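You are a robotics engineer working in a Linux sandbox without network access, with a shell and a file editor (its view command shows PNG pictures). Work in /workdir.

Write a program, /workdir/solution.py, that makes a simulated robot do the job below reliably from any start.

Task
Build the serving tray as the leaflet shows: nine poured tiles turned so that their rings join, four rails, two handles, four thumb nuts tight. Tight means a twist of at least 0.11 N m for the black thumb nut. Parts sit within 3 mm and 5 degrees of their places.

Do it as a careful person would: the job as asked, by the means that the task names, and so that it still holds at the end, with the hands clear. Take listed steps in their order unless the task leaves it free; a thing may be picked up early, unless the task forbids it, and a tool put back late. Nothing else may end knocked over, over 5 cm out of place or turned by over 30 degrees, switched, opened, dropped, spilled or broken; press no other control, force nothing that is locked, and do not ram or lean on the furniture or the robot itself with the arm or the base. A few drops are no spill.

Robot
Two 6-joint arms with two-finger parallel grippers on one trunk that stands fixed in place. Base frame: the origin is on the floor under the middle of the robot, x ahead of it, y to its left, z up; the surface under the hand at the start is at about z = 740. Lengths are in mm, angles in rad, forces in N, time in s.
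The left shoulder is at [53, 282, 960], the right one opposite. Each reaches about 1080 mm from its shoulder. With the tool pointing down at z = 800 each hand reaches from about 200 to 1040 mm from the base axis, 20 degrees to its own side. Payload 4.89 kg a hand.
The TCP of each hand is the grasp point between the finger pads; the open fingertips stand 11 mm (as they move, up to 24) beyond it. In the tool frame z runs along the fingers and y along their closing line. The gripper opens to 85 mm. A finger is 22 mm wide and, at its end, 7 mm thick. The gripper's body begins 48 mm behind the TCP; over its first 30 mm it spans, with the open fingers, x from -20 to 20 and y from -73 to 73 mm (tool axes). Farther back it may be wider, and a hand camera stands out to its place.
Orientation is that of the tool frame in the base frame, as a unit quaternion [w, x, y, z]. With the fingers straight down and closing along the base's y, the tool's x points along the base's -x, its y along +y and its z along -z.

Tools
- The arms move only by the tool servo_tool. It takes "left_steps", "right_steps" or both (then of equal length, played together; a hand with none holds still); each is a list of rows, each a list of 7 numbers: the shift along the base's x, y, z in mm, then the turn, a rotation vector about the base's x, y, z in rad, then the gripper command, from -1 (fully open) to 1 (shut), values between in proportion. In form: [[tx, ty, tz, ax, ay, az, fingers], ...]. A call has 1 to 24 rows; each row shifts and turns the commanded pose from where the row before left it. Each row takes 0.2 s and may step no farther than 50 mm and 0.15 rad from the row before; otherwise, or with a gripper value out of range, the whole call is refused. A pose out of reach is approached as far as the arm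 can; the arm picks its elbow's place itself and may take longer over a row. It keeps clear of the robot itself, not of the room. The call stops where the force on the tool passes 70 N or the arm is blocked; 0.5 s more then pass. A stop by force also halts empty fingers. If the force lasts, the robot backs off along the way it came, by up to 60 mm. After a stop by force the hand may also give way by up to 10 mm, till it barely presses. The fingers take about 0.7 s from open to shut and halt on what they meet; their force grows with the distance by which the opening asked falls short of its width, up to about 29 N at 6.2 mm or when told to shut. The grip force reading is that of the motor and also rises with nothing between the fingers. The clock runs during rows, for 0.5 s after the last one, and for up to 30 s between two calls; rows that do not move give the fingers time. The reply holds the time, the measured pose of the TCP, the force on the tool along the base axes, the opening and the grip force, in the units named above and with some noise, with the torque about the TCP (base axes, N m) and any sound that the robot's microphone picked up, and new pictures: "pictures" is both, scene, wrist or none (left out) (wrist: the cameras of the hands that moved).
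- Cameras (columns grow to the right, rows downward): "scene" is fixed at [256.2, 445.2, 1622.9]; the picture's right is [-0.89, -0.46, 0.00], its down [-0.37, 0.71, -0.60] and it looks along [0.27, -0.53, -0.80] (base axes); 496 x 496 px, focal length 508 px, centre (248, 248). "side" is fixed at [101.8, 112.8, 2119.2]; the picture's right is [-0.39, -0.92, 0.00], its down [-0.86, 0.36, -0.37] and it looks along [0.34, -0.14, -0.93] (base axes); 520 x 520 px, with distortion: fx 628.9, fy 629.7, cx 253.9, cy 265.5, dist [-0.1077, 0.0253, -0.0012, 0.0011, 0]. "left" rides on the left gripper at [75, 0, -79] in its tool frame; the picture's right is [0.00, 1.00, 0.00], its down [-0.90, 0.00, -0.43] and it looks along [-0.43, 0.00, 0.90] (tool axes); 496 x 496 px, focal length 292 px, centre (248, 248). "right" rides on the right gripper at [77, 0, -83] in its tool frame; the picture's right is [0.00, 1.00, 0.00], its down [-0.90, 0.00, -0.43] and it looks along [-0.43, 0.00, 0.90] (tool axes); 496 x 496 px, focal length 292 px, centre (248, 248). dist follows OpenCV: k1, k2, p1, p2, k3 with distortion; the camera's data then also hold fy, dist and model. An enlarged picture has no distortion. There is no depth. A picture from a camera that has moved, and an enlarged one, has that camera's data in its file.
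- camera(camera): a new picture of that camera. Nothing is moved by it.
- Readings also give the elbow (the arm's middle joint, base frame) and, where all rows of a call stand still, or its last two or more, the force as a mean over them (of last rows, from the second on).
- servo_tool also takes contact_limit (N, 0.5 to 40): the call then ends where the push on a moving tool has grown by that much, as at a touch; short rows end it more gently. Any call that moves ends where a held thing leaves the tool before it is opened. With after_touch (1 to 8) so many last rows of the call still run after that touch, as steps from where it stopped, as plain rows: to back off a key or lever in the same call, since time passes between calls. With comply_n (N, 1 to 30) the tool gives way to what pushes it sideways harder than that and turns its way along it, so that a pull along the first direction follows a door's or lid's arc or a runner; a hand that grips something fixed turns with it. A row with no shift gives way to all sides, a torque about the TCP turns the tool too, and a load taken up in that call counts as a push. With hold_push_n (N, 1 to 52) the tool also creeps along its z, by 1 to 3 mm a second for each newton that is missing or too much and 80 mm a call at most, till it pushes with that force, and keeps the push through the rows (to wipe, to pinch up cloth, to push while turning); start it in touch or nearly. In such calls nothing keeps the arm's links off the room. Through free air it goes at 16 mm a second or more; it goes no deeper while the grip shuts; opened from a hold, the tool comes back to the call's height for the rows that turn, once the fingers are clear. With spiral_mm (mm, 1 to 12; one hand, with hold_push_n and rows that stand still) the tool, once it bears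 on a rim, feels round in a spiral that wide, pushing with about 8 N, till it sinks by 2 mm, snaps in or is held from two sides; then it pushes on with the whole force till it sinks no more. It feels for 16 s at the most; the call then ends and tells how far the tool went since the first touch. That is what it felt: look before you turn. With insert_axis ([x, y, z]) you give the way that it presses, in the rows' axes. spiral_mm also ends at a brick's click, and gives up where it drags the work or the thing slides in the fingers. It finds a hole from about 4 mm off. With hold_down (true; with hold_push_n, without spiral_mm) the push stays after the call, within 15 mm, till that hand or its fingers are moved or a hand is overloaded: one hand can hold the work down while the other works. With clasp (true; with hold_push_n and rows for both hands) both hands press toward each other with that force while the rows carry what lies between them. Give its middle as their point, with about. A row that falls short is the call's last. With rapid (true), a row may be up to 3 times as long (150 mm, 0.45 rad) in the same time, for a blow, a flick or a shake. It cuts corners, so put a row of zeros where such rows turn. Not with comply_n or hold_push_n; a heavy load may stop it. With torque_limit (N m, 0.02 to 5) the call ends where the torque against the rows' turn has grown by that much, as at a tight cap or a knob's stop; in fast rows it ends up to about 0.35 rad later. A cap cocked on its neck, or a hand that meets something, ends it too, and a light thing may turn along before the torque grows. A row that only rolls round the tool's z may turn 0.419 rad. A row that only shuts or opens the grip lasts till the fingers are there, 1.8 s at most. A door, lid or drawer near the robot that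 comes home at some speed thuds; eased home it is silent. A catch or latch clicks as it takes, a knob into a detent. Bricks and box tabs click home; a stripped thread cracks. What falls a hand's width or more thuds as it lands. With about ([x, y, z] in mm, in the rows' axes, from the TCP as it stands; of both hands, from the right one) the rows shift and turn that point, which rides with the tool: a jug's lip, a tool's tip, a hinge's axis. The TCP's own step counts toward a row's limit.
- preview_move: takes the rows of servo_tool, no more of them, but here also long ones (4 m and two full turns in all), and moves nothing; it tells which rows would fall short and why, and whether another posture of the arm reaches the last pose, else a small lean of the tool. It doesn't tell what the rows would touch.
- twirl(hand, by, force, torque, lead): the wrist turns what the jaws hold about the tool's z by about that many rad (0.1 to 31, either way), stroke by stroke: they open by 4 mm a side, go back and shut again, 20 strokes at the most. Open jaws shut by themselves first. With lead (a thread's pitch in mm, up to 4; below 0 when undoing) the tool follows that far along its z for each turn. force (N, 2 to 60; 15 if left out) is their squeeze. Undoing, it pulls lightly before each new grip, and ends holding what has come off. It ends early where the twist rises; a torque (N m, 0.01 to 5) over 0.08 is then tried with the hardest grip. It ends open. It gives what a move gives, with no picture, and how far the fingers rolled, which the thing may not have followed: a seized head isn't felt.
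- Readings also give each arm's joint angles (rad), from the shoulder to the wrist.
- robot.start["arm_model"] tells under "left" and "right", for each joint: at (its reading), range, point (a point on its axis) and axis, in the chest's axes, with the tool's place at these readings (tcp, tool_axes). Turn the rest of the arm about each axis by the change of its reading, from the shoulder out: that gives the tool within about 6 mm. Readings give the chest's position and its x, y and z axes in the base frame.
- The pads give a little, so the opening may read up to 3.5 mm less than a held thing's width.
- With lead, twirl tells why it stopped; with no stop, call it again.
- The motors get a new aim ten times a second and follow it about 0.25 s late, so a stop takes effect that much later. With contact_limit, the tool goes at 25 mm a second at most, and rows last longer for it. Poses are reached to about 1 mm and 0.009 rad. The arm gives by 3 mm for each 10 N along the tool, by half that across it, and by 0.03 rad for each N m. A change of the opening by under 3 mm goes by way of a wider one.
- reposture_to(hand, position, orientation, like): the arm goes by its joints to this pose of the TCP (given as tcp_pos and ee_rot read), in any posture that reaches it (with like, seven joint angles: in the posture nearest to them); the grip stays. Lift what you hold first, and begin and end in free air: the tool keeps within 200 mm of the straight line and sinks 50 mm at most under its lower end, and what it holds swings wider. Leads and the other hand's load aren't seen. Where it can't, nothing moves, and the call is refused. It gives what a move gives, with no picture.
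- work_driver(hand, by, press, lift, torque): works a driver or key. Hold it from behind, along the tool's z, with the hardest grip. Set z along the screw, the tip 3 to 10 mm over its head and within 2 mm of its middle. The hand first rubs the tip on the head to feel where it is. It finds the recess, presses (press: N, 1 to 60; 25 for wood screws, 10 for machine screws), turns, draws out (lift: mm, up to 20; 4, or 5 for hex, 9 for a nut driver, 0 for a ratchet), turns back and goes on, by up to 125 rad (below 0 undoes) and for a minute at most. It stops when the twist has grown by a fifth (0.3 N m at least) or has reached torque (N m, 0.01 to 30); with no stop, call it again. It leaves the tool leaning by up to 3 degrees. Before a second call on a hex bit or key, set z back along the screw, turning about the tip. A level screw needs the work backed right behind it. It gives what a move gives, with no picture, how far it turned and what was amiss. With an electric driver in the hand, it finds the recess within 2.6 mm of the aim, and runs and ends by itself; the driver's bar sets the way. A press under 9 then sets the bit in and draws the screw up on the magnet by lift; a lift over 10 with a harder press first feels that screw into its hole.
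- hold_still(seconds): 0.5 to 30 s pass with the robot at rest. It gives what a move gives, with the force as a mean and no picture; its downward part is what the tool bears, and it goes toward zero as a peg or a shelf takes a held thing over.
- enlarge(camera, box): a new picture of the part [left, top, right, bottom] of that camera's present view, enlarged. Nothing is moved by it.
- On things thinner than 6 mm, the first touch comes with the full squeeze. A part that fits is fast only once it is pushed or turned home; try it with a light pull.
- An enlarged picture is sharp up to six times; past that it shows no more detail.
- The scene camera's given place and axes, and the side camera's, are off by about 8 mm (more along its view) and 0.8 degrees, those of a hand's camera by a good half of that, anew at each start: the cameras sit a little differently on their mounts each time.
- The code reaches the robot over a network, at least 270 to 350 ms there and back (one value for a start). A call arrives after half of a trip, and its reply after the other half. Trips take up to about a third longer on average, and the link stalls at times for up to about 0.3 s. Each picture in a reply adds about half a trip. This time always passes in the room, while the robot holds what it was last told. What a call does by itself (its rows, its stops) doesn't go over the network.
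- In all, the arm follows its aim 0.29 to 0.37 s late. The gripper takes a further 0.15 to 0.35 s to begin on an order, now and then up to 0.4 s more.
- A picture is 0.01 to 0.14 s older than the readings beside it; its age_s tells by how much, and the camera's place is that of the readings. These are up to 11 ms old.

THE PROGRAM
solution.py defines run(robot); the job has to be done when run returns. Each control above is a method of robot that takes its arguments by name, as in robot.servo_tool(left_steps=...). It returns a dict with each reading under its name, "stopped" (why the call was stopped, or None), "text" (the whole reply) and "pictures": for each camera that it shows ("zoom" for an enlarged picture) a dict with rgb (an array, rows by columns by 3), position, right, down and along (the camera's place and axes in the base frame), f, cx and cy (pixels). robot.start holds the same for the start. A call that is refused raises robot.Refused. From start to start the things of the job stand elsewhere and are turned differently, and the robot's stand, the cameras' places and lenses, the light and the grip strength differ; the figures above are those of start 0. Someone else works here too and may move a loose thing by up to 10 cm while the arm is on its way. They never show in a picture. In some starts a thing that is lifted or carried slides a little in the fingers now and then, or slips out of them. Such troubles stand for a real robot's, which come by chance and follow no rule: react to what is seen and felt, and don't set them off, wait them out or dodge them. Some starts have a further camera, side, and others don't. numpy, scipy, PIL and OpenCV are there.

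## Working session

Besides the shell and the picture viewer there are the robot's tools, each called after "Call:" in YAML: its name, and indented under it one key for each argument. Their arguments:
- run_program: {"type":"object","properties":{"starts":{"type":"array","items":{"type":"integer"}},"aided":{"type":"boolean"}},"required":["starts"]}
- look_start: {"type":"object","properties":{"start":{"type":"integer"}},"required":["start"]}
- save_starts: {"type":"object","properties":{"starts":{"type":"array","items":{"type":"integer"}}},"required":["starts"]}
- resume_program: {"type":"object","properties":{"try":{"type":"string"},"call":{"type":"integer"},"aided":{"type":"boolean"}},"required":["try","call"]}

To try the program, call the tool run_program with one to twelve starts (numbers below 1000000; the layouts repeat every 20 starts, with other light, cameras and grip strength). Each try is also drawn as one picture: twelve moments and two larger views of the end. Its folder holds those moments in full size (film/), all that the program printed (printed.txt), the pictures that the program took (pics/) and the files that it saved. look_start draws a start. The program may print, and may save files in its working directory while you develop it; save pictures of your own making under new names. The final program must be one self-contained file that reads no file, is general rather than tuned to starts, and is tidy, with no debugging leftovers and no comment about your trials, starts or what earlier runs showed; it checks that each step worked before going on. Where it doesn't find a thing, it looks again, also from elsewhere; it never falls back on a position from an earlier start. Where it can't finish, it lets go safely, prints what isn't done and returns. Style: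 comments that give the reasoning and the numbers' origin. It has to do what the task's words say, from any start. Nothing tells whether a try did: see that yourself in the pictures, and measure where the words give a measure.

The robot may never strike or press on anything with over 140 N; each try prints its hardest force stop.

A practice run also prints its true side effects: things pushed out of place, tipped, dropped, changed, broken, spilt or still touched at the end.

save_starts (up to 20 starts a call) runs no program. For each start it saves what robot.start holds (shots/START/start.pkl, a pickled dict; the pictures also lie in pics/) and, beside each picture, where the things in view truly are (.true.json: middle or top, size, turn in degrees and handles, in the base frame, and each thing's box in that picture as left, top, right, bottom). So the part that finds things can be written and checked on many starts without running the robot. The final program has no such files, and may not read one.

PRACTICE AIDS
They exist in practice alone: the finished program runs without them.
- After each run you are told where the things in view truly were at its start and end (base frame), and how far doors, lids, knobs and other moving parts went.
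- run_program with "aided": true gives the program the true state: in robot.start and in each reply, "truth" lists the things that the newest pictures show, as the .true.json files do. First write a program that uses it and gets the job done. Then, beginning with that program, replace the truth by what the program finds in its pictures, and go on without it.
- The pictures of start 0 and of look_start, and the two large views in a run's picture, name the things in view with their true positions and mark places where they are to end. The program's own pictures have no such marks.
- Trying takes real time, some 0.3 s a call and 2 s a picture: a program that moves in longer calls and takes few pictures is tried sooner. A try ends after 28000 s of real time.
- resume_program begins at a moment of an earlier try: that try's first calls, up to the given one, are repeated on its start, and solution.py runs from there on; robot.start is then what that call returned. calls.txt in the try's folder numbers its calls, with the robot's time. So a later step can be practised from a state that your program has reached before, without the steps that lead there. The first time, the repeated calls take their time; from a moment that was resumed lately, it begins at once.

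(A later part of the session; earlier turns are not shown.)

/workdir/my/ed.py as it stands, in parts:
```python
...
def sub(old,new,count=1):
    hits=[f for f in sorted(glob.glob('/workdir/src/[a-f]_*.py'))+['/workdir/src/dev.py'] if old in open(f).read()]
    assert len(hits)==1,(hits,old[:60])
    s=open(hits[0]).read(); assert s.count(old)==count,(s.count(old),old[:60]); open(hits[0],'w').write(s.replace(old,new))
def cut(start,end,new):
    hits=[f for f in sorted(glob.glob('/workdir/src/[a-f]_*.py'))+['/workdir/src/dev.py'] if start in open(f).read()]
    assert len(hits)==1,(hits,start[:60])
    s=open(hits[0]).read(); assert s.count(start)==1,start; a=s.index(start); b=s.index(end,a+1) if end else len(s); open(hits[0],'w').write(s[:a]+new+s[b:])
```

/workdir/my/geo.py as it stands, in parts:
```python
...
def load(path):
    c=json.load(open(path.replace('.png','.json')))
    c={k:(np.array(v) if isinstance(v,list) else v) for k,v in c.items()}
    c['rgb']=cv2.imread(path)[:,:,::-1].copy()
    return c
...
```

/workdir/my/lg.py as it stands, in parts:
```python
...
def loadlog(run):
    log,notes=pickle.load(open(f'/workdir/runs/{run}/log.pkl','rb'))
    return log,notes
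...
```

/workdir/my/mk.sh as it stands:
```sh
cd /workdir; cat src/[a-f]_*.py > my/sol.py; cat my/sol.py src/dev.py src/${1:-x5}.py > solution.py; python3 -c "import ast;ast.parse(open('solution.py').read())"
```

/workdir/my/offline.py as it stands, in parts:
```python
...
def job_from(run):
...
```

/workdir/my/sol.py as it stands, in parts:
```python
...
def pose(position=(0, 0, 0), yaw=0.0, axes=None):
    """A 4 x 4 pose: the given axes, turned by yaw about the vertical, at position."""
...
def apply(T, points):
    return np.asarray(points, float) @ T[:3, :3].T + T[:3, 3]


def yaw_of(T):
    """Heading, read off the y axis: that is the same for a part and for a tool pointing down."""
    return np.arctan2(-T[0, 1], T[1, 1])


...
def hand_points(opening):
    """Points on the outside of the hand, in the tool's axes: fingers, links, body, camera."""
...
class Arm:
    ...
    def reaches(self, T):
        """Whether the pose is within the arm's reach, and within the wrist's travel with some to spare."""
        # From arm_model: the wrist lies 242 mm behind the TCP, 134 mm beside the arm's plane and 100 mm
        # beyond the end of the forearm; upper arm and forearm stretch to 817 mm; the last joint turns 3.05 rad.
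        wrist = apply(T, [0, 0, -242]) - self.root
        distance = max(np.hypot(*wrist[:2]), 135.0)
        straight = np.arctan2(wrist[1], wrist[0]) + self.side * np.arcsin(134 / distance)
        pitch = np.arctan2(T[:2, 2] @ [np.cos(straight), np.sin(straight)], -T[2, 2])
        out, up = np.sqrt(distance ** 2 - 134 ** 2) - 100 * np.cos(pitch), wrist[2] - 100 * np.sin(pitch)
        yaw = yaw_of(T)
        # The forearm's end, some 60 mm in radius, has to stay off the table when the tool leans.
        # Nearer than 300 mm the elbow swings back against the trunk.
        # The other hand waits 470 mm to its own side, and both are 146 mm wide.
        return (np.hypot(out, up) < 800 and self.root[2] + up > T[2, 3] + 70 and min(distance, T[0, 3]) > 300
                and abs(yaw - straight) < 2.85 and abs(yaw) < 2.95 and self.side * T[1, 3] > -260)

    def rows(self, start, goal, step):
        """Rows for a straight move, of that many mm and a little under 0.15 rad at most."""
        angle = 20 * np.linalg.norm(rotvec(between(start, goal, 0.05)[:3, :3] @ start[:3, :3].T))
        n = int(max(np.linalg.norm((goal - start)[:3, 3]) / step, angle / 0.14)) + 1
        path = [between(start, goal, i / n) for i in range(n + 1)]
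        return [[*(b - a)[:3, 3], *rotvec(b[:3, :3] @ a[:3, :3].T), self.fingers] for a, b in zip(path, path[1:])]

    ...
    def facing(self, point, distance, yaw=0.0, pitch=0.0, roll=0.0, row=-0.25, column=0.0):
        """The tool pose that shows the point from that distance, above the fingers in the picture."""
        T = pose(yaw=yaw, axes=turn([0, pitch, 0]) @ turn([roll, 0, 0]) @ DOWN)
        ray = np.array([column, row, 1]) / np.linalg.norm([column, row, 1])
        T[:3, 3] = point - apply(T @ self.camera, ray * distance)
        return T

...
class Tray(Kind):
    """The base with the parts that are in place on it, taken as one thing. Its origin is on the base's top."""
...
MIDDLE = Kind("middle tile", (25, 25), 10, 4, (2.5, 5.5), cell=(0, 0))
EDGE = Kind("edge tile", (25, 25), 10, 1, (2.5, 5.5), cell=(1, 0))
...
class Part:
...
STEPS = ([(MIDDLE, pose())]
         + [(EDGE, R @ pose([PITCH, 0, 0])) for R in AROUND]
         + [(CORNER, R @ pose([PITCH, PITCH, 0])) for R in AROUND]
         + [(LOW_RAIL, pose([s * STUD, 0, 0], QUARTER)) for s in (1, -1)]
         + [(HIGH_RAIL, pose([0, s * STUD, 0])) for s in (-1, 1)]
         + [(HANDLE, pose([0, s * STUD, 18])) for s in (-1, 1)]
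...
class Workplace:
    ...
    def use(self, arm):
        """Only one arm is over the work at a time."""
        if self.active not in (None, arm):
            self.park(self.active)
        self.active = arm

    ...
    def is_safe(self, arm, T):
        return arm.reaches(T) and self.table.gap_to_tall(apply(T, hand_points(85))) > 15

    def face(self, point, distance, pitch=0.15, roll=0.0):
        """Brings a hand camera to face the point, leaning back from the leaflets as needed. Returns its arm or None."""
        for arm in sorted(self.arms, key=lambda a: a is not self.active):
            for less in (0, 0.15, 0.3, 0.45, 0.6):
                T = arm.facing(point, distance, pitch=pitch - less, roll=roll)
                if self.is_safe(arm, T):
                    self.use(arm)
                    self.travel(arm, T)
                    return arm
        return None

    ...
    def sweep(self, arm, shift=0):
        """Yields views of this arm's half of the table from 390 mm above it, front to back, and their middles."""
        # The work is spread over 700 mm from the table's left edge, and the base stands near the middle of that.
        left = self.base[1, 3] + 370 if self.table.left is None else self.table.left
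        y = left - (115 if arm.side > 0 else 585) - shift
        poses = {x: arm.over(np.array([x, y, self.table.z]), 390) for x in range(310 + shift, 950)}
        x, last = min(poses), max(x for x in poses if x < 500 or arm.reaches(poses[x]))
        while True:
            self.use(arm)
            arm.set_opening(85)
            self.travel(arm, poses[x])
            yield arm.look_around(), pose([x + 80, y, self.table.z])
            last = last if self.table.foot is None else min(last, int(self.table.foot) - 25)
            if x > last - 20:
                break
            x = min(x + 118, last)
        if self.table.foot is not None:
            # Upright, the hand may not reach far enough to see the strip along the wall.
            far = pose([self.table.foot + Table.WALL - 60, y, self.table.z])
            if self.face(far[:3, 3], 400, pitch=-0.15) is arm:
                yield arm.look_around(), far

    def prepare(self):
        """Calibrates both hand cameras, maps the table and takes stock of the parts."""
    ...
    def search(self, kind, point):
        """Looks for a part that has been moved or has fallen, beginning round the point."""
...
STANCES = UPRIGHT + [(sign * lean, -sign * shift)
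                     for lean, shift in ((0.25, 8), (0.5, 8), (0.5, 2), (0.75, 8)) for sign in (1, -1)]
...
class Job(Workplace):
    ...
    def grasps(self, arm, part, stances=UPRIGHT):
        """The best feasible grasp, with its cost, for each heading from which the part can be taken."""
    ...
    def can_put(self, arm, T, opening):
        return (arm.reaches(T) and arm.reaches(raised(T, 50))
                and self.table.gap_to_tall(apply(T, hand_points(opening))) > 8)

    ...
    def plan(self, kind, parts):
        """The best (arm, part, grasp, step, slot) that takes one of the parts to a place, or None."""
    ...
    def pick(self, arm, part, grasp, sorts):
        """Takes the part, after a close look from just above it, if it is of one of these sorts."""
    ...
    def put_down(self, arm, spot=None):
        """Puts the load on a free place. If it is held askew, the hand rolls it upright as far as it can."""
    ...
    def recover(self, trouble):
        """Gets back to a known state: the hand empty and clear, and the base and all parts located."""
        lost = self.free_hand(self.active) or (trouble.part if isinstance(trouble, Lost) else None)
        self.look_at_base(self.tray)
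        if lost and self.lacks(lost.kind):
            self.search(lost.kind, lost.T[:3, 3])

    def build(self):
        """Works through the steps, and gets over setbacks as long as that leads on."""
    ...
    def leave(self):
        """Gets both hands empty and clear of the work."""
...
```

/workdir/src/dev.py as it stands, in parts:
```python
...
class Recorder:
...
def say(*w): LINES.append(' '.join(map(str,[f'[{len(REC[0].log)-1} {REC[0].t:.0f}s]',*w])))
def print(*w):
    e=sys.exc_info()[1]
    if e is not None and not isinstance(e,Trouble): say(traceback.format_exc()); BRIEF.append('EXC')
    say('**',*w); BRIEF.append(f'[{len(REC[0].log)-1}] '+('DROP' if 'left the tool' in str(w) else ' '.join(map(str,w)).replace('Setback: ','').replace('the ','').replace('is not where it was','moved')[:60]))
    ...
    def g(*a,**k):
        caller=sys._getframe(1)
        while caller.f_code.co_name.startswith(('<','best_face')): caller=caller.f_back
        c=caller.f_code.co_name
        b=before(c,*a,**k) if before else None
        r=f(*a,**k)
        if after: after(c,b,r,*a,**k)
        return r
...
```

```bash
cd /workdir/my; cat > t7.py <<'E'
from offline import *
import re, pickle
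D=[]
for r in sorted(glob.glob('/workdir/runs/038_start*')):
    log,notes=loadlog(r.split('/')[-1]); D+=[n for n in notes if n['tag']=='reach']; print(notes[0]['root'])
pickle.dump(D,open('reach.pkl','wb'))
import matplotlib; matplotlib.use('Agg')
E
python3 t7.py; cat > t8.py <<'E'
from offline import *
import re, pickle, collections
D=pickle.load(open('reach.pkl','rb'))
def feats(n,T):
    wrist = apply(T, [0, 0, -242]) - n['root']
    distance = max(np.hypot(*wrist[:2]), 135.0)
    straight = np.arctan2(wrist[1], wrist[0]) + n['side'] * np.arcsin(134 / distance)
    pitch = np.arctan2(T[:2, 2] @ [np.cos(straight), np.sin(straight)], -T[2, 2])
    out, up = np.sqrt(distance ** 2 - 134 ** 2) - 100 * np.cos(pitch), wrist[2] - 100 * np.sin(pitch)
    return distance,straight,pitch,out,up
for n in D:
    m=re.search(r'\(row (\d): ([^;]*); short by ([\d.]+)',n['text']); n['why']=m.group(2) if m else 'ok' if 'every row' in n['text'] else n['text'][:50]; n['short']=float(m.group(3)) if m else 0; n['row']=m.group(1) if m else 0
    n['f']=feats(n,n['T'])
if __name__=='__main__':
  print(collections.Counter(n['why'] for n in D))
  def old(n):
    T=n['T']; d,s,p,o,u=n['f']; y=yaw_of(T)
    return np.hypot(o,u)<800 and n['root'][2]+u>T[2,3]+70 and min(d,T[0,3])>300 and abs(y-s)<2.85 and n['side']*T[1,3]>-260
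  def new(n):
    T=n['T']; d,s,p,o,u=n['f']; y=yaw_of(T)
    return 170<np.hypot(o,u)<800 and n['root'][2]+u>T[2,3]+70 and abs(y-s)<2.85 and n['side']*T[1,3]>-260
  for f in old,new:
    print(f.__name__,collections.Counter((bool(f(n)),n['why']) for n in D))
  for n in sorted(D,key=lambda n:(n['why'],n['T'][0,3])):
    if new(n) and n['why']!='ok' and n['T'][0,3]>225:
        T=n['T']; P=apply(T,hand_points(85)); i=P[:,0].argmin()
        print(old(n),n['why'][-12:],n['row'],n['short'],(T[:3,3]*[1,n['side'],1]).round(),'z',(T[:3,2]*[1,n['side'],1]).round(2),'yaw',round(yaw_of(T)*n['side'],1),np.round(n['f'],1),(P[i]*[1,n['side'],1]).round())
E
python3 t8.py | cut -c1-200 | head -150
```

```text
[ 59.9 420.  960. ]
[ 59.9 420.2 960.1]
[ 60.  419.8 960.1]
[ 60.  420.  960.1]
Counter({'ok': 1153, "the arm would meet the robot's body": 452, 'the arm would meet the other arm': 123, 'joint 6 at its end (1 is at the shoulder)': 29, "the arm can't take that pose from this postu
old Counter({(False, 'ok'): 684, (True, 'ok'): 469, (False, "the arm would meet the robot's body"): 452, (False, 'the arm would meet the other arm'): 121, (False, 'joint 6 at its end (1 is at the shou
new Counter({(True, 'ok'): 1034, (False, "the arm would meet the robot's body"): 347, (False, 'ok'): 119, (True, "the arm would meet the robot's body"): 105, (True, 'the arm would meet the other arm')
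False this posture 2 52.0 [ 234.  323. 1040.] z [ 0.42 -0.3  -0.86] yaw -0.1 [135.    1.1  -0.1 -83.2 296.9] [  77.  405. 1261.]
False this posture 2 28.0 [ 259.  445. 1014.] z [ 0.42  0.3  -0.86] yaw 0.1 [135.   -1.    0.5 -71.3 214.2] [ 102.  362. 1235.]
False he other arm 2 46.0 [ 225. -168.  849.] z [ 0.42  0.3  -0.86] yaw 0.1 [662.9   1.3  -0.2 550.8 115.1] [  68. -251. 1070.]
False he other arm 2 48.0 [ 226. -255. 1011.] z [ 0.25  0.   -0.97] yaw -0.0 [683.5  -1.2   0.1 570.6 277. ] [  96. -279. 1097.]
False he other arm 2 20.0 [ 227. -210.  993.] z [ 0.43  0.   -0.9 ] yaw -0.0 [633.   -1.3   0.1 519.8 236.2] [  64. -210. 1226.]
False he other arm 2 60.0 [ 231. -246.  918.] z [-0.14  0.3  -0.94] yaw -0.0 [765.1  -1.1  -0.3 658.9 219.6] [ 135. -288.  988.]
False he other arm 3 32.0 [ 234. -104.  795.] z [-0.02  0.68 -0.73] yaw 1.6 [712.3   1.1  -0.7 623.5  76.9] [ 161. -125.  844.]
False he other arm 2 48.0 [ 238. -222.  766.] z [ 0.  0. -1.] yaw 0.5 [665.9  -1.1   0.  552.3  48.3] [ 136. -255.  831.]
False he other arm 2 5.0 [ 239. -248.  764.] z [-0.02 -0.25 -0.97] yaw -1.6 [634.6  -1.1   0.2 522.6  17. ] [ 165. -251.  815.]
False he other arm 2 33.0 [ 240. -168.  881.] z [ 0.42  0.3  -0.86] yaw 0.1 [664.5   1.2  -0.2 552.4 145.7] [  83. -251. 1102.]
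False he other arm 2 14.0 [ 241. -238.  947.] z [-0.15 -0.   -0.99] yaw 0.0 [692.5   1.1  -0.1 579.7 234.1] [ 147. -214. 1027.]
False he other arm 2 42.0 [ 241. -256.  781.] z [ 0.23 -0.08 -0.97] yaw -0.3 [668.9  -1.2   0.2 556.7  38.9] [ 110. -237.  866.]
False he other arm 2 52.0 [ 247. -255.  888.] z [ 0.43 -0.   -0.9 ] yaw 0.0 [679.7   1.3   0.2 567.5 130.9] [  85. -255. 1121.]
False he other arm 2 39.0 [ 252. -223.  766.] z [ 0.24  0.05 -0.97] yaw 0.2 [669.9   1.2   0.  556.5  35.7] [ 120. -228.  852.]
False he other arm 2 14.0 [ 259. -243.  792.] z [ 0.14 -0.2  -0.97] yaw -1.0 [635.3   1.1   0.2 524.   42.2] [ 165. -150.  878.]
False he other arm 2 49.0 [ 260. -257.  878.] z [ 0.43  0.   -0.9 ] yaw -0.0 [683.4  -1.2   0.2 571.4 119.8] [  98. -257. 1110.]
False he other arm 3 50.0 [ 260. -125.  794.] z [ 0.23  0.42 -0.88] yaw -2.1 [662.6  -1.1  -0.3 554.   77.8] [ 152. -236. 1032.]
False he other arm 2 14.0 [ 262. -155.  778.] z [ 0.33  0.35 -0.88] yaw -2.3 [670.5   1.2  -0.2 559.5  52.4] [ 128. -251. 1008.]
False he other arm 2 63.0 [ 263. -250.  895.] z [ 0.24  0.3  -0.93] yaw 0.1 [755.4  -1.2  -0.2 645.5 178.7] [ 133. -261.  982.]
False he other arm 2 83.0 [ 266. -236.  799.] z [ 0.38  0.57 -0.73] yaw 1.0 [800.8   1.3  -0.5 702.9  66.2] [ 118. -381.  992.]
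False he other arm 2 15.0 [ 268. -247.  921.] z [ 0.42 -0.3  -0.86] yaw -0.1 [604.6  -1.2   0.5 500.4 124.3] [ 111. -164. 1143.]
False he other arm 2 12.0 [270. -89. 799.] z [ 0.25  0.63 -0.73] yaw 1.2 [679.1  -1.2  -0.6 582.   70.3] [ 157. -263.  992.]
False he other arm 3 70.0 [ 271. -259.  781.] z [-0.25 -0.   -0.97] yaw 0.0 [730.9  -1.   -0.1 619.4  68.9] [ 185. -235.  870.]
False he other arm 2 75.0 [ 271. -238.  772.] z [ 0.36  0.58 -0.73] yaw 1.0 [806.7   1.3  -0.5 709.4  39.6] [ 127. -388.  965.]
False he other arm 2 48.0 [ 275. -238.  950.] z [ 0.24  0.3  -0.93] yaw 0.1 [746.3   1.2  -0.2 636.  232.8] [ 145. -249. 1037.]
False he other arm 2 8.0 [ 277. -252.  772.] z [ 0.18  0.17 -0.97] yaw -2.4 [734.8   1.1  -0.1 622.9  55.7] [ 183. -299. 1036.]
False he other arm 2 89.0 [ 277. -229.  761.] z [ 0.58  0.36 -0.73] yaw 0.6 [741.1  -1.3  -0.2 631.9   2.3] [  79. -317.  944.]
False he other arm 2 23.0 [ 281. -233.  894.] z [ 0.    0.3  -0.96] yaw 0.0 [758.2   1.1  -0.3 649.8 191.6] [ 176. -230.  963.]
False he other arm 2 5.0 [ 287. -212.  888.] z [ 0.    0.3  -0.96] yaw 0.0 [739.5   1.1  -0.3 630.7 185. ] [ 182. -209.  957.]
False he other arm 3 4.0 [ 289. -242.  858.] z [ 0.  0. -1.] yaw -0.0 [700.6  -1.    0.  587.6 139.8] [ 184. -266.  923.]
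False he other arm 3 43.0 [ 289. -142.  786.] z [ 0.29  0.38 -0.88] yaw 0.9 [673.5  -1.1  -0.2 563.1  63.2] [ 166. -236. 1024.]
False he other arm 2 55.0 [ 293. -226.  782.] z [ 0.68  0.06 -0.73] yaw 0.1 [663.1  -1.3   0.2 551.5 -21.6] [  70. -245.  956.]
False he other arm 3 77.0 [ 294. -219.  783.] z [ 0.3   0.37 -0.88] yaw -2.3 [746.1   1.2  -0.3 637.1  59.9] [ 167. -324. 1013.]
False he other arm 2 88.0 [ 295. -256.  772.] z [ 0.65  0.2  -0.73] yaw 0.3 [729.4   1.3  -0.  617.   -9.6] [  79. -306.  949.]
False he other arm 2 42.0 [ 300. -259.  857.] z [ 0.24  0.3  -0.93] yaw 0.1 [773.1  -1.2  -0.2 663.1 139.2] [ 169. -271.  944.]
True he other arm 3 67.0 [ 308. -199.  774.] z [ 0.32  0.35 -0.88] yaw 0.8 [724.1   1.1  -0.2 613.9  47.5] [ 175. -296. 1004.]
True he other arm 2 7.0 [ 330. -254.  789.] z [ 0.44  0.18 -0.88] yaw 0.4 [736.1   1.2   0.  623.8  40.5] [ 165. -303. 1015.]
False robot's body 2 124.0 [ 225.  512. 1022.] z [ 0.24 -0.3  -0.93] yaw -0.1 [196.3   1.7  -0.3  49.2 319.3] [  95.  523. 1109.]
False robot's body 2 87.0 [226. 330. 891.] z [ 0.24 -0.3  -0.93] yaw -0.1 [135.   -1.3  -0.2 -81.  177.1] [ 95. 341. 978.]
False robot's body 3 15.0 [228. -19. 766.] z [-0.02 -0.68 -0.73] yaw 1.5 [323.5  -0.6   0.5 204.8 -61.1] [155.   1. 815.]
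False robot's body 2 20.0 [229. 336. 884.] z [-0.15 -0.   -0.99] yaw 0.0 [221.3  -0.3  -0.1  77.2 177.9] [135. 360. 964.]
False robot's body 2 108.0 [233. 387. 898.] z [ 0.24 -0.3  -0.93] yaw -0.1 [135.   -1.8  -0.3 -77.6 195.9] [102. 398. 985.]
False robot's body 2 67.0 [233. 473. 793.] z [-0.04 -0.68 -0.73] yaw 1.5 [284.2   1.4  -0.7 177.   77.2] [161. 495. 841.]
False robot's body 2 35.0 [235. 302. 863.] z [-0.14 -0.3  -0.94] yaw 0.0 [214.2   0.5  -0.3  70.7 158.4] [139. 344. 934.]
False robot's body 2 30.0 [235. 386. 939.] z [ 0.24  0.3  -0.93] yaw 0.1 [158.7   0.3   0.3  -9.9 171.3] [ 105.  375. 1026.]
False robot's body 3 7.0 [235. -55. 768.] z [ 0.05 -0.48 -0.88] yaw 1.7 [395.2  -0.8   0.4 279.8 -18.6] [157.  -7. 827.]
False robot's body 2 13.0 [ 239.  379. 1013.] z [ 0.   -0.3  -0.96] yaw -0.0 [182.    1.   -0.3  26.3 309.2] [ 134.  375. 1082.]
False robot's body 3 9.0 [241. 149. 761.] z [ 0.44  0.2  -0.88] yaw 0.4 [327.2  -0.9   0.1 199.2   0.5] [ 78.  95. 986.]
False robot's body 2 89.0 [245. 393. 955.] z [ 0.43 -0.   -0.9 ] yaw 0.0 [135.   -1.1   0.2 -81.4 192.3] [  82.  393. 1188.]
False robot's body 2 3.0 [245. 293. 873.] z [ 0. -0. -1.] yaw 0.0 [225.   -0.    0.   80.8 155.1] [140. 317. 938.]
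False robot's body 2 3.0 [246. 371. 976.] z [-0.14 -0.3  -0.94] yaw 0.0 [221.5   0.8  -0.3  81.3 275.8] [ 150.  413. 1046.]
False robot's body 2 40.0 [246. 452. 926.] z [ 0.   -0.3  -0.96] yaw 0.0 [212.8  -1.2  -0.3  69.2 225.1] [141. 494. 981.]
False robot's body 2 112.0 [247. 456. 985.] z [ 0.43  0.   -0.9 ] yaw -0.0 [135.    1.9  -0.1 -82.7 256.4] [  85.  456. 1218.]
False robot's body 3 11.0 [ 248. -103.  760.] z [ 0.48 -0.04 -0.88] yaw -0.1 [518.6   1.2   0.2 404.  -12. ] [ 75. -89. 984.]
False robot's body 2 99.0 [248. 369. 962.] z [ 0.42 -0.3  -0.86] yaw -0.1 [135.    1.7  -0.4 -76.7 246.8] [  91.  452. 1183.]
False robot's body 2 22.0 [250. 269. 968.] z [ 0.24 -0.3  -0.93] yaw -0.1 [154.5   0.5   0.1 -23.  225.4] [ 119.  280. 1055.]
False robot's body 2 119.0 [253. 469. 876.] z [ 0.24 -0.3  -0.93] yaw -0.1 [182.1  -1.6  -0.3  27.9 169.8] [123. 480. 963.]
False robot's body 2 54.0 [266. 465. 936.] z [ 0.25 -0.   -0.97] yaw 0.0 [152.5  -1.4   0.1 -27.1 205.9] [ 135.  489. 1022.]
False robot's body 2 103.0 [267. 407. 949.] z [ 0.42 -0.3  -0.86] yaw -0.1 [135.    1.9  -0.5 -73.1 241.7] [ 111.  490. 1170.]
False robot's body 3 14.0 [271. -13. 787.] z [ 0.67  0.13 -0.73] yaw 0.2 [467.1  -1.2   0.2 349.2 -15.1] [ 50. -38. 963.]
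False robot's body 3 23.0 [274. 137. 777.] z [ 0.68 -0.02 -0.73] yaw -0.0 [282.8   0.9   0.5 163.3 -57. ] [ 51. 143. 952.]
False robot's body 2 51.0 [277. 292. 929.] z [ 0.42 -0.3  -0.86] yaw -0.1 [135.   -1.   -0.  -83.6 180. ] [ 121.  374. 1151.]
False robot's body 2 7.0 [279. 323. 928.] z [ 0.25 -0.   -0.97] yaw 0.0 [186.3  -0.3   0.2  32.3 178.3] [ 149.  347. 1013.]
False robot's body 2 58.0 [ 280.  519. 1023.] z [ 0.42  0.3  -0.86] yaw 0.1 [135.   -1.7   0.3 -79.7 243.3] [ 123.  437. 1244.]
False robot's body 2 4.0 [280. 283. 964.] z [ 0.24 -0.3  -0.93] yaw -0.1 [175.2   0.5   0.1  13.1 220.9] [ 149.  294. 1052.]
False robot's body 3 8.0 [280.   4. 792.] z [ 0.68 -0.   -0.73] yaw -0.0 [418.5  -1.1   0.4 304.2 -29.9] [ 56.   5. 966.]
False robot's body 2 20.0 [286. 492. 907.] z [ 0.24 -0.3  -0.93] yaw -0.1 [221.6   1.4  -0.3  79.7 196. ] [155. 503. 994.]
False robot's body 2 20.0 [ 296.  510. 1016.] z [ 0.25  0.   -0.97] yaw -0.0 [197.7   1.2   0.1  45.7 281.5] [ 166.  486. 1101.]
False robot's body 2 72.0 [300. 362. 910.] z [ 0.42 -0.3  -0.86] yaw -0.1 [139.9   1.4  -0.2 -56.8 182.2] [ 143.  445. 1132.]
False robot's body 2 24.0 [ 323.  403. 1037.] z [ 0.42 -0.3  -0.86] yaw -0.1 [171.2  -1.2  -0.2   7.8 300.7] [ 166.  486. 1258.]
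False robot's body 2 26.0 [ 334.  487. 1027.] z [ 0.43 -0.   -0.9 ] yaw 0.0 [181.2  -1.2   0.2  23.3 267.5] [ 171.  487. 1259.]Traceback (most recent call last):
  File "/workdir/my/t7.py", line 7, in <module>
    import matplotlib; matplotlib.use('Agg')
    ^^^^^^^^^^^^^^^^^
ModuleNotFoundError: No module named 'matplotlib'
```

```bash
cd /workdir/my; cat > t9.py <<'E'
from t8 import *
T=np.array([n['T'] for n in D]); side=np.array([n['side'] for n in D]); F=np.array([n['f'] for n in D]); ok=np.array([n['why']=='ok' for n in D])
W=T[:,:3,3]-242*T[:,:3,2]; yaw=np.array([yaw_of(t) for t in T]); d,s,p,o,u=F.T
basic=(np.hypot(o,u)<800)&(960+u>T[:,2,3]+70)&(abs(yaw-s)<2.85)&(side*T[:,1,3]>-260)
res=[]
for H,D1,X1,X2,K in itertools.product((160,165,170),(230,240,250),(220,230,240),(140,150,170,200),(260,280,300,320,340,360)):
    other=np.minimum(np.hypot(W[:,0]-60,side*W[:,1]+420),np.hypot(T[:,0,3]-60,side*T[:,1,3]+420))
    r=basic&(np.hypot(o,u)>H)&(d>D1)&(T[:,0,3]>X1)&(W[:,0]>X2)&(other>K)
    res.append(((r&~ok).sum(),-(r&ok).sum(),H,D1,X1,X2,K))
res.sort()
for k in range(8): print([r for r in res if r[0]==k][:3])
H,D1,X1,X2,K=165,240,230,150,320
r=basic&(np.hypot(o,u)>H)&(d>D1)&(T[:,0,3]>X1)&(W[:,0]>X2)&(other>K)
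for i in np.nonzero(r&~ok)[0]: n=D[i]; print(n['why'],n['row'],n['short'],(T[i,:3,3]*[1,side[i],1]).round(),(W[i]*[1,side[i],1]).round(),yaw[i].round(1),F[i].round(1))
old=basic&(np.minimum(d,T[:,0,3])>300); print((old&~r).sum(),(old&~r&ok).sum(),(r&ok).sum())
E
python3 t9.py
```

```text
[(0, -813, 160, 230, 240, 140, 300), (0, -806, 160, 230, 240, 150, 300), (0, -805, 165, 230, 240, 140, 300)]
[(1, -835, 160, 230, 240, 140, 280), (1, -827, 160, 230, 240, 150, 280), (1, -827, 165, 230, 240, 140, 280)]
[(2, -850, 160, 230, 230, 140, 300), (2, -843, 160, 230, 230, 150, 300), (2, -841, 160, 240, 230, 140, 300)]
[(3, -874, 160, 230, 230, 140, 280), (3, -866, 160, 230, 230, 150, 280), (3, -865, 160, 240, 230, 140, 280)]
[(4, -849, 160, 230, 220, 140, 320), (4, -843, 160, 230, 220, 150, 320), (4, -840, 160, 240, 220, 140, 320)]
[(5, -870, 160, 230, 220, 140, 300), (5, -863, 160, 230, 220, 150, 300), (5, -861, 160, 240, 220, 140, 300)]
[(6, -896, 160, 230, 220, 140, 280), (6, -888, 160, 230, 220, 150, 280), (6, -887, 160, 240, 220, 140, 280)]
[(7, -878, 160, 230, 230, 170, 260), (7, -870, 165, 230, 230, 170, 260), (7, -869, 160, 240, 230, 170, 260)]
the arm would meet the robot's body 3 7.0 [235. -55. 768.] [224.  60. 981.] 1.7 [395.2  -0.8   0.4 279.8 -18.6]
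the arm would meet the robot's body 2 67.0 [233. 473. 793.] [243. 637. 970.] 1.5 [284.2   1.4  -0.7 177.   77.2]
30 28 806
```

```bash
cd /workdir; cat > /tmp/e3.py <<'E'
import sys; sys.path.insert(0,'/workdir/my'); from ed import *
cut('''        yaw = yaw_of(T)
        # The forearm's end''','''    def rows(self''','''        yaw = yaw_of(T)
        # By preview_move: the folded arm meets itself at 153 mm, the hand meets its own shoulder with the wrist
        # 225 mm from it and the other shoulder at 290 mm, and the trunk with the TCP at x = 225 or the wrist at 140.
        ends = apply(T, [[0, 0, 0], [0, 0, -242]])[:, :2]
        clear = (distance > 240 and (ends[:, 0] > [230, 150]).all()
                 and np.linalg.norm(ends - self.root[:2] * [1, -1], axis=1).min() > 300)
        # The forearm's end, some 60 mm in radius, has to stay off the table when the tool leans.
        # The other hand waits 470 mm to its own side, and both are 146 mm wide.
        return (165 < np.hypot(out, up) < 800 and clear and self.root[2] + up > T[2, 3] + 70
                and abs(yaw - straight) < 2.85 and abs(yaw) < 2.95 and self.side * T[1, 3] > -260)

''')
sub('''leaning back from the leaflets as needed. Returns its arm or None."""''','''leaning away from leaflets or trunk as needed. Returns its arm."""''')
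sub('''            for less in (0, 0.15, 0.3, 0.45, 0.6):''','''            for less in (0, 0.15, -0.15, 0.3, -0.3, 0.45, -0.45, 0.6, -0.6):''')
E
cat my/ed.py; python3 /tmp/e3.py; sh my/mk.sh x5; awk 'length>120' my/sol.py; grep -n -A24 "def reaches" my/sol.py; cd my; cat > t10.py <<'E'
from offline import *
j=job_from('036_start327'); j.prepared=True; j.active=j.arms[1]
rng=np.random.default_rng(0)
j.loose=[]; j.todo=j.todo[1:]; j.tray=Tray(STEPS[:1])
for x in (235,250,270,290,310,340):
    row=''
    for y in range(-500,301,50):
        s=''
        for yaw in (0,0.4,0.8):
            p=Part(EDGE,pose([x,y,j.table.z],yaw))
            if j.plan(EDGE,[p]): c='P'
            else:
                o=[abs(np.arcsin(g.T[2,0])) for a in j.arms for cost,g in j.grasps(a,p,STANCES)]
                c=str(round(min(o)*4)) if o else '-'
            s+=c
        n=sum(any(j.is_safe(a,a.facing(np.array([x,y,745]),200,pitch=pi-l,roll=ro)) for a in j.arms for l in (0,.15,-.15,.3,-.3,.45,-.45,.6,-.6)) for pi,ro in ((.15,-.3),(.15,.3),(-.25,0)))
        row+=f' {s}/{n}'
    print(x,row,flush=True)
E
python3 t10.py
```

```text
import glob
def sub(old,new,count=1):
    hits=[f for f in sorted(glob.glob('/workdir/src/[a-f]_*.py'))+['/workdir/src/dev.py'] if old in open(f).read()]
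    assert len(hits)==1,(hits,old[:60])
    s=open(hits[0]).read(); assert s.count(old)==count,(s.count(old),old[:60]); open(hits[0],'w').write(s.replace(old,new))
def cut(start,end,new):
    hits=[f for f in sorted(glob.glob('/workdir/src/[a-f]_*.py'))+['/workdir/src/dev.py'] if start in open(f).read()]
    assert len(hits)==1,(hits,start[:60])
    s=open(hits[0]).read(); assert s.count(start)==1,start; a=s.index(start); b=s.index(end,a+1) if end else len(s); open(hits[0],'w').write(s[:a]+new+s[b:])
240:    def reaches(self, T):
241-        """Whether the pose is within the arm's reach, and within the wrist's travel with some to spare."""
242-        # From arm_model: the wrist lies 242 mm behind the TCP, 134 mm beside the arm's plane and 100 mm
243-        # beyond the end of the forearm; upper arm and forearm stretch to 817 mm; the last joint turns 3.05 rad.
244-        wrist = apply(T, [0, 0, -242]) - self.root
245-        distance = max(np.hypot(*wrist[:2]), 135.0)
246-        straight = np.arctan2(wrist[1], wrist[0]) + self.side * np.arcsin(134 / distance)
247-        pitch = np.arctan2(T[:2, 2] @ [np.cos(straight), np.sin(straight)], -T[2, 2])
248-        out, up = np.sqrt(distance ** 2 - 134 ** 2) - 100 * np.cos(pitch), wrist[2] - 100 * np.sin(pitch)
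249-        yaw = yaw_of(T)
250-        # By preview_move: the folded arm meets itself at 153 mm, the hand meets its own shoulder with the wrist
251-        # 225 mm from it and the other shoulder at 290 mm, and the trunk with the TCP at x = 225 or the wrist at 140.
252-        ends = apply(T, [[0, 0, 0], [0, 0, -242]])[:, :2]
253-        clear = (distance > 240 and (ends[:, 0] > [230, 150]).all()
254-                 and np.linalg.norm(ends - self.root[:2] * [1, -1], axis=1).min() > 300)
255-        # The forearm's end, some 60 mm in radius, has to stay off the table when the tool leans.
256-        # The other hand waits 470 mm to its own side, and both are 146 mm wide.
257-        return (165 < np.hypot(out, up) < 800 and clear and self.root[2] + up > T[2, 3] + 70
258-                and abs(yaw - straight) < 2.85 and abs(yaw) < 2.95 and self.side * T[1, 3] > -260)
259-
260-    def rows(self, start, goal, step):
261-        """Rows for a straight move, of that many mm and a little under 0.15 rad at most."""
262-        angle = 20 * np.linalg.norm(rotvec(between(start, goal, 0.05)[:3, :3] @ start[:3, :3].T))
263-        n = int(max(np.linalg.norm((goal - start)[:3, 3]) / step, angle / 0.14)) + 1
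264-        path = [between(start, goal, i / n) for i in range(n + 1)]
235  222/3 222/3 223/3 222/3 222/3 111/3 111/3 PPP/3 PPP/3 PPP/3 PPP/3 PPP/3 PPP/3 PPP/3 111/3 111/3 222/3
250  222/3 222/3 222/3 222/3 222/3 111/3 PPP/3 PPP/3 PPP/3 PPP/3 PPP/3 PPP/3 PPP/3 PPP/3 PPP/3 111/3 222/3
270  222/3 222/3 222/3 222/3 111/3 111/3 PPP/3 PPP/3 PPP/3 PPP/3 PPP/3 PPP/3 PPP/3 PPP/3 PPP/3 111/3 111/3
290  111/3 122/3 112/3 111/3 111/3 111/3 PPP/3 PPP/3 PPP/3 PPP/3 PPP/3 PPP/3 PPP/3 PPP/3 PPP/3 111/3 111/3
310  111/3 111/3 111/3 111/3 111/3 PPP/3 PPP/3 PPP/3 PPP/3 PPP/3 PPP/3 PPP/3 PPP/3 PPP/3 PPP/3 PPP/3 111/3
340  PPP/3 111/3 111/3 111/3 PPP/3 PPP/3 PPP/3 PPP/3 PPP/3 PPP/3 PPP/3 PPP/3 PPP/3 PPP/3 PPP/3 PPP/3 PPP/3
```

```bash
cd /workdir; python3 - <<'E'
import sys; sys.path.insert(0,'/workdir/my'); from ed import *
sub("range(310 + shift, 950)","range(310 - shift, 950)")
E
cat > src/x15.py <<'E'
# dev: lay parts near the table's front edge, forget it, and fit them
def experiment(robot):
    job=JOB[0]=Job(robot)
    job.prepare()
    rng=np.random.default_rng(int(abs(robot.start['left_tcp_pos'][1])*10))
    parts=[p for p in job.loose if p.kind in (MIDDLE,EDGE)]
    parts=sorted(sorted(parts,key=lambda p:p.T[0,3])[:4],key=lambda p:p.T[1,3])
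    for part,y in zip(parts,np.array([-410,-300,-190,0])+rng.uniform(-20,20)):
        old=part.T; found=None
        for k in range(12):
            spot=pose([max(238,job.table.front+32)+rng.uniform(0,25),y,job.table.z],rng.uniform(-3.14,3.14))
            o=[(c,a,g) for a in job.arms for st in STANCES for c,g in job.grasps(a,part,[st]) if job.can_put(a,spot@g.T,62)]
            if o: found=min(o,key=lambda t:t[0]); break
        if not found: say('no way',y); continue
        _,arm,g=found
        try:
            job.use(arm); job.pick(arm,part,g,[part.kind]); job.put_down(arm,spot); part.tried=[]
            say('INJECT moved',part.kind.name,spot[:3,3].round()); part.T=pose([90,20,0])@spot if rng.uniform()<.7 else old
        except Trouble as t:
            say('setup',t); job.recover(t)
    job.todo=job.todo[:5]
    job.loose,keep=job.loose,None
    job.build()
    job.leave()
    say('DONE')
NB=12
E
sh my/mk.sh x15
```

```text
(no output)
```

Call:
run_program:
  starts: [327,328,318,309]

```text
start 327: the program ran to its end; ended at 653 s after 272 calls; force stops 0; side effects: none; picture: runs/039_start327/film.png
truly, at the start (base frame, mm): 
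truly, at the end (base frame, mm): 
left to do: 0 | [110] middle tile moved. [147] edge tile moved. [174] edge tile moved.

start 328: the program ran to its end; ended at 676 s after 302 calls; force stops 0; side effects: none; picture: runs/039_start328/film.png
truly, at the start (base frame, mm): 
truly, at the end (base frame, mm): 
left to do: 0 | [129] middle tile moved. [194] edge tile moved. [211] DROP

start 318: the program ran to its end; ended at 614 s after 261 calls; force stops 0; side effects: none; picture: runs/039_start318/film.png
truly, at the start (base frame, mm): 
truly, at the end (base frame, mm): 
left to do: 0 | [118] middle tile moved. [139] middle tile moved. [186] edge tile moved.

start 309: the program ran to its end; ended at 796 s after 345 calls; force stops 0; side effects: none; picture: runs/039_start309/film.png
truly, at the start (base frame, mm): 
truly, at the end (base frame, mm): 
left to do: 0 | [108] middle tile moved. [220] no edge tile is to be found.
```

```bash
cd /workdir; for s in 327 328 318 309; do echo == $s; grep -E "INJECT|Setback|examined|MAKE_WAY|DRAG|PICK|setup|no way" runs/039_start$s/dev.txt | cut -c1-130; done
```

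```text
== 327
[66 153s] PICK edge tile right [ 665. -302.  740.] yaw -95 tilt 0 lean 0.5 tips 2.5 open 62 room 9.1
[76 182s] INJECT moved edge tile [ 248. -394.  740.]
[76 182s] PICK edge tile right [ 425. -221.  740.] yaw -19 tilt 0 lean -0.5 tips 2.5 open 62 room 31.0
[85 206s] INJECT moved edge tile [ 242. -284.  740.]
[86 212s] PICK middle tile left [ 330. -218.  740.] yaw -88 tilt 0 lean 0.0 tips 2.5 open 62 room 19.5
[96 240s] INJECT moved middle tile [ 248. -174.  740.]
[96 240s] PICK edge tile left [ 456. -130.  740.] yaw -13 tilt 0 lean 0.0 tips 2.5 open 62 room 12.2
[106 263s] INJECT moved edge tile [244.  16. 740.]
[108 269s] PICK middle tile left [ 330. -218.  740.] yaw -88 tilt 0 lean 0.0 tips 2.5 open 62 room 19.5
[110 274s] ** Setback: the middle tile is not where it was.
[122 305s]   examined True edge tile [ 249.  -393.7  740.1] tilt 0 roll 0 on table True
[128 317s]   examined True middle tile [ 247.8 -174.3  740.1] tilt 0 roll 0 on table True
[130 323s] PICK middle tile right [ 248. -174.  740.] yaw 39 tilt 0 lean 0.0 tips 2.5 open 62 room 136.8
[145 354s] PICK edge tile right [334.  36. 740.] yaw 70 tilt 0 lean 0.0 tips 2.5 open 62 room 106.9
[147 359s] ** Setback: the edge tile is not where it was.
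[158 382s]   examined True edge tile [243.6  15.5 740.1] tilt 0 roll 0 on table True
[158 382s] PICK edge tile right [244.  16. 740.] yaw 70 tilt 0 lean 0.0 tips 2.5 open 62 room 181.6
[172 412s] PICK edge tile right [ 665. -302.  740.] yaw -95 tilt 0 lean 0.0 tips 2.5 open 62 room 33.8
[174 418s] ** Setback: the edge tile is not where it was.
[191 459s]   examined True edge tile [ 241.1 -284.1  740.1] tilt 0 roll 0 on table True
[191 459s]   MAKE_WAY
[191 459s] PICK edge tile right [ 872. -233.  740.] yaw -148 tilt 0 lean 0.75 tips 5.5 open 56 room 3.1
[203 488s] PICK edge tile right [ 722. -263.  740.] yaw -103 tilt 0 lean 0.0 tips 5.5 open 62 room 36.5
[219 520s]   MAKE_WAY
[219 520s] PICK edge tile right [ 249. -394.  740.] yaw 17 tilt 0 lean 0.5 tips 2.5 open 62 room 36.9
[228 545s] PICK edge tile right [ 339. -334.  740.] yaw -73 tilt 0 lean 0.0 tips 2.5 open 62 room 37.3
[244 581s]   MAKE_WAY
[244 581s] PICK edge tile right [ 241. -284.  740.] yaw -28 tilt 0 lean 0.5 tips 2.5 open 62 room 130.5
[253 607s] PICK edge tile right [ 301. -254.  740.] yaw 17 tilt 0 lean 0.0 tips 2.5 open 62 room 101.0
== 328
[86 186s] PICK edge tile right [ 362. -367.  740.] yaw -48 tilt 0 lean 0.5 tips 2.5 open 62 room 50.7
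[95 212s] INJECT moved edge tile [ 244. -401.  740.]
[95 212s] PICK middle tile right [ 379. -253.  740.] yaw -100 tilt 0 lean 0.25 tips 2.5 open 62 room 16.9
[104 236s] INJECT moved middle tile [ 256. -291.  740.]
[104 236s] PICK edge tile right [ 453. -141.  740.] yaw 8 tilt 0 lean 0.0 tips 2.5 open 62 room 12.8
[113 258s] INJECT moved edge tile [ 241. -181.  740.]
[114 263s] PICK edge tile left [420. -45. 740.] yaw -5 tilt 0 lean 0.0 tips 2.5 open 62 room 72.4
[123 287s] INJECT moved edge tile [260.   9. 740.]
[127 299s] PICK middle tile right [ 346. -271.  740.] yaw 11 tilt 0 lean 0.0 tips 2.5 open 62 room 25.4
[129 304s] ** Setback: the middle tile is not where it was.
[140 327s]   examined True edge tile [ 244.6 -401.4  740.4] tilt 0 roll 0 on table True
[146 338s]   examined True middle tile [ 256.4 -289.9  740.4] tilt 0 roll 0 on table True
[146 338s]   MAKE_WAY
[146 338s] PICK middle tile right [ 256. -290.  740.] yaw 11 tilt 0 lean 0.25 tips 2.5 open 62 room 43.8
[157 364s] PICK middle tile right [ 286. -230.  740.] yaw -34 tilt 0 lean 0.0 tips 5.5 open 62 room 100.5
[192 437s]   examined True edge tile [ 241.2 -180.7  740.4] tilt 0 roll 0 on table True
[192 437s] PICK edge tile right [350.  29. 740.] yaw -44 tilt 0 lean 0.0 tips 2.5 open 62 room 86.8
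[194 442s] ** Setback: the edge tile is not where it was.
[205 465s]   examined True edge tile [260.4   9.1 740.4] tilt 0 roll 0 on table True
[205 465s] PICK edge tile right [260.   9. 740.] yaw -44 tilt 0 lean 0.0 tips 2.5 open 62 room 116.0
[211 479s] ** Setback: the right arm was stopped (stopped in row 10 (right hand): the held thing left the tool; the commanded pose
[223 504s]   examined True edge tile [300.    0.3 740.4] tilt 0 roll 0 on table True
[223 504s] PICK edge tile right [300.   0. 740.] yaw -38 tilt 0 lean 0.0 tips 2.5 open 62 room 113.7
[238 534s] PICK edge tile right [ 241. -181.  740.] yaw 49 tilt 0 lean 0.0 tips 2.5 open 62 room 144.8
[253 565s] PICK edge tile right [ 687. -402.  740.] yaw -79 tilt 0 lean 0.0 tips 2.5 open 62 room 23.7
[272 604s]   MAKE_WAY
[272 604s] PICK edge tile right [ 245. -401.  740.] yaw 12 tilt 0 lean 0.5 tips 2.5 open 62 room 144.5
[281 629s] PICK edge tile right [ 365. -371.  740.] yaw -78 tilt 0 lean 0.0 tips 2.5 open 62 room 57.0
== 318
[66 153s] PICK edge tile right [ 429. -357.  740.] yaw -71 tilt 0 lean 0.5 tips 2.5 open 62 room 6.6
[72 172s] setup the right arm was stopped (stopped in row 11 (right hand): the held thing left the tool; the commanded pose is now
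[84 200s]   examined True edge tile [ 369.8 -370.3  740.2] tilt 0 roll 0 on table True
[84 200s] PICK middle tile right [ 325. -240.  740.] yaw -82 tilt 0 lean 0.75 tips 2.5 open 62 room 41.1
[94 228s] INJECT moved middle tile [ 248. -293.  740.]
[95 234s] PICK edge tile left [ 575. -168.  740.] yaw -40 tilt 0 lean 0.0 tips 2.5 open 62 room 49.0
[104 259s] INJECT moved edge tile [ 253. -183.  740.]
[104 259s] PICK edge tile left [351. -91. 740.] yaw 45 tilt 0 lean 0.0 tips 2.5 open 62 room 17.1
[114 280s] INJECT moved edge tile [240.   7. 740.]
[116 285s] PICK middle tile left [ 325. -240.  740.] yaw 8 tilt 0 lean 0.0 tips 2.5 open 62 room 5.4
[118 291s] ** Setback: the middle tile is not where it was.
[129 316s]   examined True edge tile [ 253.6 -183.4  740.2] tilt 0 roll 0 on table True
[137 334s]   examined True middle tile [ 248.2 -294.4  740.2] tilt 0 roll 0 on table True
[137 334s]   MAKE_WAY
[137 334s] PICK middle tile right [ 248. -294.  740.] yaw 86 tilt 0 lean 0.5 tips 2.5 open 62 room 60.1
[139 341s] ** Setback: the middle tile is not where it was.
[150 366s]   examined True middle tile [ 269.5 -354.2  740.2] tilt 0 roll 0 on table True
[150 366s]   MAKE_WAY
[150 366s] PICK middle tile right [ 269. -354.  740.] yaw -4 tilt 0 lean 0.5 tips 2.5 open 62 room 59.8
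[161 392s] PICK middle tile right [ 329. -294.  740.] yaw -4 tilt 0 lean 0.0 tips 2.5 open 62 room 22.3
[184 440s] PICK edge tile right [330.  27. 740.] yaw -6 tilt 0 lean 0.0 tips 2.5 open 62 room 127.5
[186 445s] ** Setback: the edge tile is not where it was.
[197 469s]   examined True edge tile [238.7   7.5 740.2] tilt 0 roll 0 on table True
[197 469s] PICK edge tile right [239.   8. 740.] yaw -6 tilt 0 lean 0.0 tips 2.5 open 62 room 113.7
[212 500s] PICK edge tile right [ 254. -183.  740.] yaw -58 tilt 0 lean 0.0 tips 2.5 open 62 room 101.8
[226 530s] PICK edge tile right [ 870. -261.  740.] yaw 34 tilt 0 lean 0.0 tips 2.5 open 62 room 24.1
[242 566s] PICK edge tile right [ 370. -370.  740.] yaw -66 tilt 0 lean 0.0 tips 2.5 open 62 room 67.8
== 309
[66 149s] PICK middle tile right [ 548. -323.  740.] yaw 56 tilt 0 lean 0.5 tips 2.5 open 62 room 10.5
[76 177s] INJECT moved middle tile [ 241. -416.  740.]
[76 177s] PICK edge tile right [ 374. -284.  740.] yaw 92 tilt 0 lean 0.5 tips 2.5 open 62 room 63.8
[85 200s] INJECT moved edge tile [ 248. -306.  740.]
[85 200s] PICK edge tile right [ 547. -123.  740.] yaw -5 tilt 0 lean 0.0 tips 2.5 open 62 room 23.6
[94 223s] INJECT moved edge tile [ 246. -196.  740.]
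[95 228s] PICK edge tile left [429. -12. 740.] yaw -32 tilt 0 lean 0.0 tips 2.5 open 62 room 34.6
[105 254s] INJECT moved edge tile [247.  -6. 740.]
[105 254s]   MAKE_WAY
[106 259s] PICK middle tile right [ 331. -396.  740.] yaw 21 tilt 0 lean 0.25 tips 2.5 open 62 room 46.1
[108 263s] ** Setback: the middle tile is not where it was.
[119 288s]   examined True edge tile [ 246.7 -304.8  740.1] tilt 0 roll 0 on table True
[125 299s]   examined True middle tile [ 240.7 -415.9  740.1] tilt 0 roll 0 on table True
[125 299s]   MAKE_WAY
[125 299s] PICK middle tile right [ 241. -416.  740.] yaw 21 tilt 0 lean 0.5 tips 2.5 open 56 room 38.7
[142 338s] PICK middle tile right [ 361. -416.  740.] yaw 21 tilt 0 lean 0.0 tips 2.5 open 62 room 79.4
[175 412s]   examined True edge tile [245.1  -5.9 740.1] tilt 0 roll 0 on table True
[196 463s]   examined True edge tile [ 244.8 -196.5  740.1] tilt 0 roll 0 on table True
[204 482s]   examined False edge tile [ 590.1 -410.2  749.2] tilt 29 roll -29 on table False
[214 505s]   examined False edge tile [611.1  83.6 774.1] tilt 31 roll 0 on table False
[220 519s] ** Setback: no edge tile is to be found.
[235 553s]   examined False edge tile [ 639.8 -179.7  740.1] tilt 9 roll -9 on table False
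[244 574s]   examined True edge tile [245.2  -5.9 740.1] tilt 0 roll 0 on table True
[244 574s] PICK edge tile left [245.  -6. 740.] yaw -6 tilt 0 lean 0.0 tips 2.5 open 62 room 105.0
[265 620s] PICK edge tile right [ 804. -303.  740.] yaw -26 tilt 0 lean 0.0 tips 2.5 open 62 room 22.3
[279 650s]   MAKE_WAY
[279 650s] PICK edge tile right [ 247. -305.  740.] yaw -24 tilt 0 lean 0.5 tips 2.5 open 62 room 42.1
[289 675s] PICK edge tile right [ 337. -305.  740.] yaw 21 tilt 0 lean 0.0 tips 2.5 open 62 room 62.5
[309 717s]   MAKE_WAY
[309 717s] PICK edge tile right [ 245. -197.  740.] yaw -1 tilt 0 lean 0.25 tips 2.5 open 62 room 75.7
[318 738s] PICK edge tile right [ 275. -197.  740.] yaw -1 tilt 0 lean 0.0 tips 2.5 open 62 room 44.1
```

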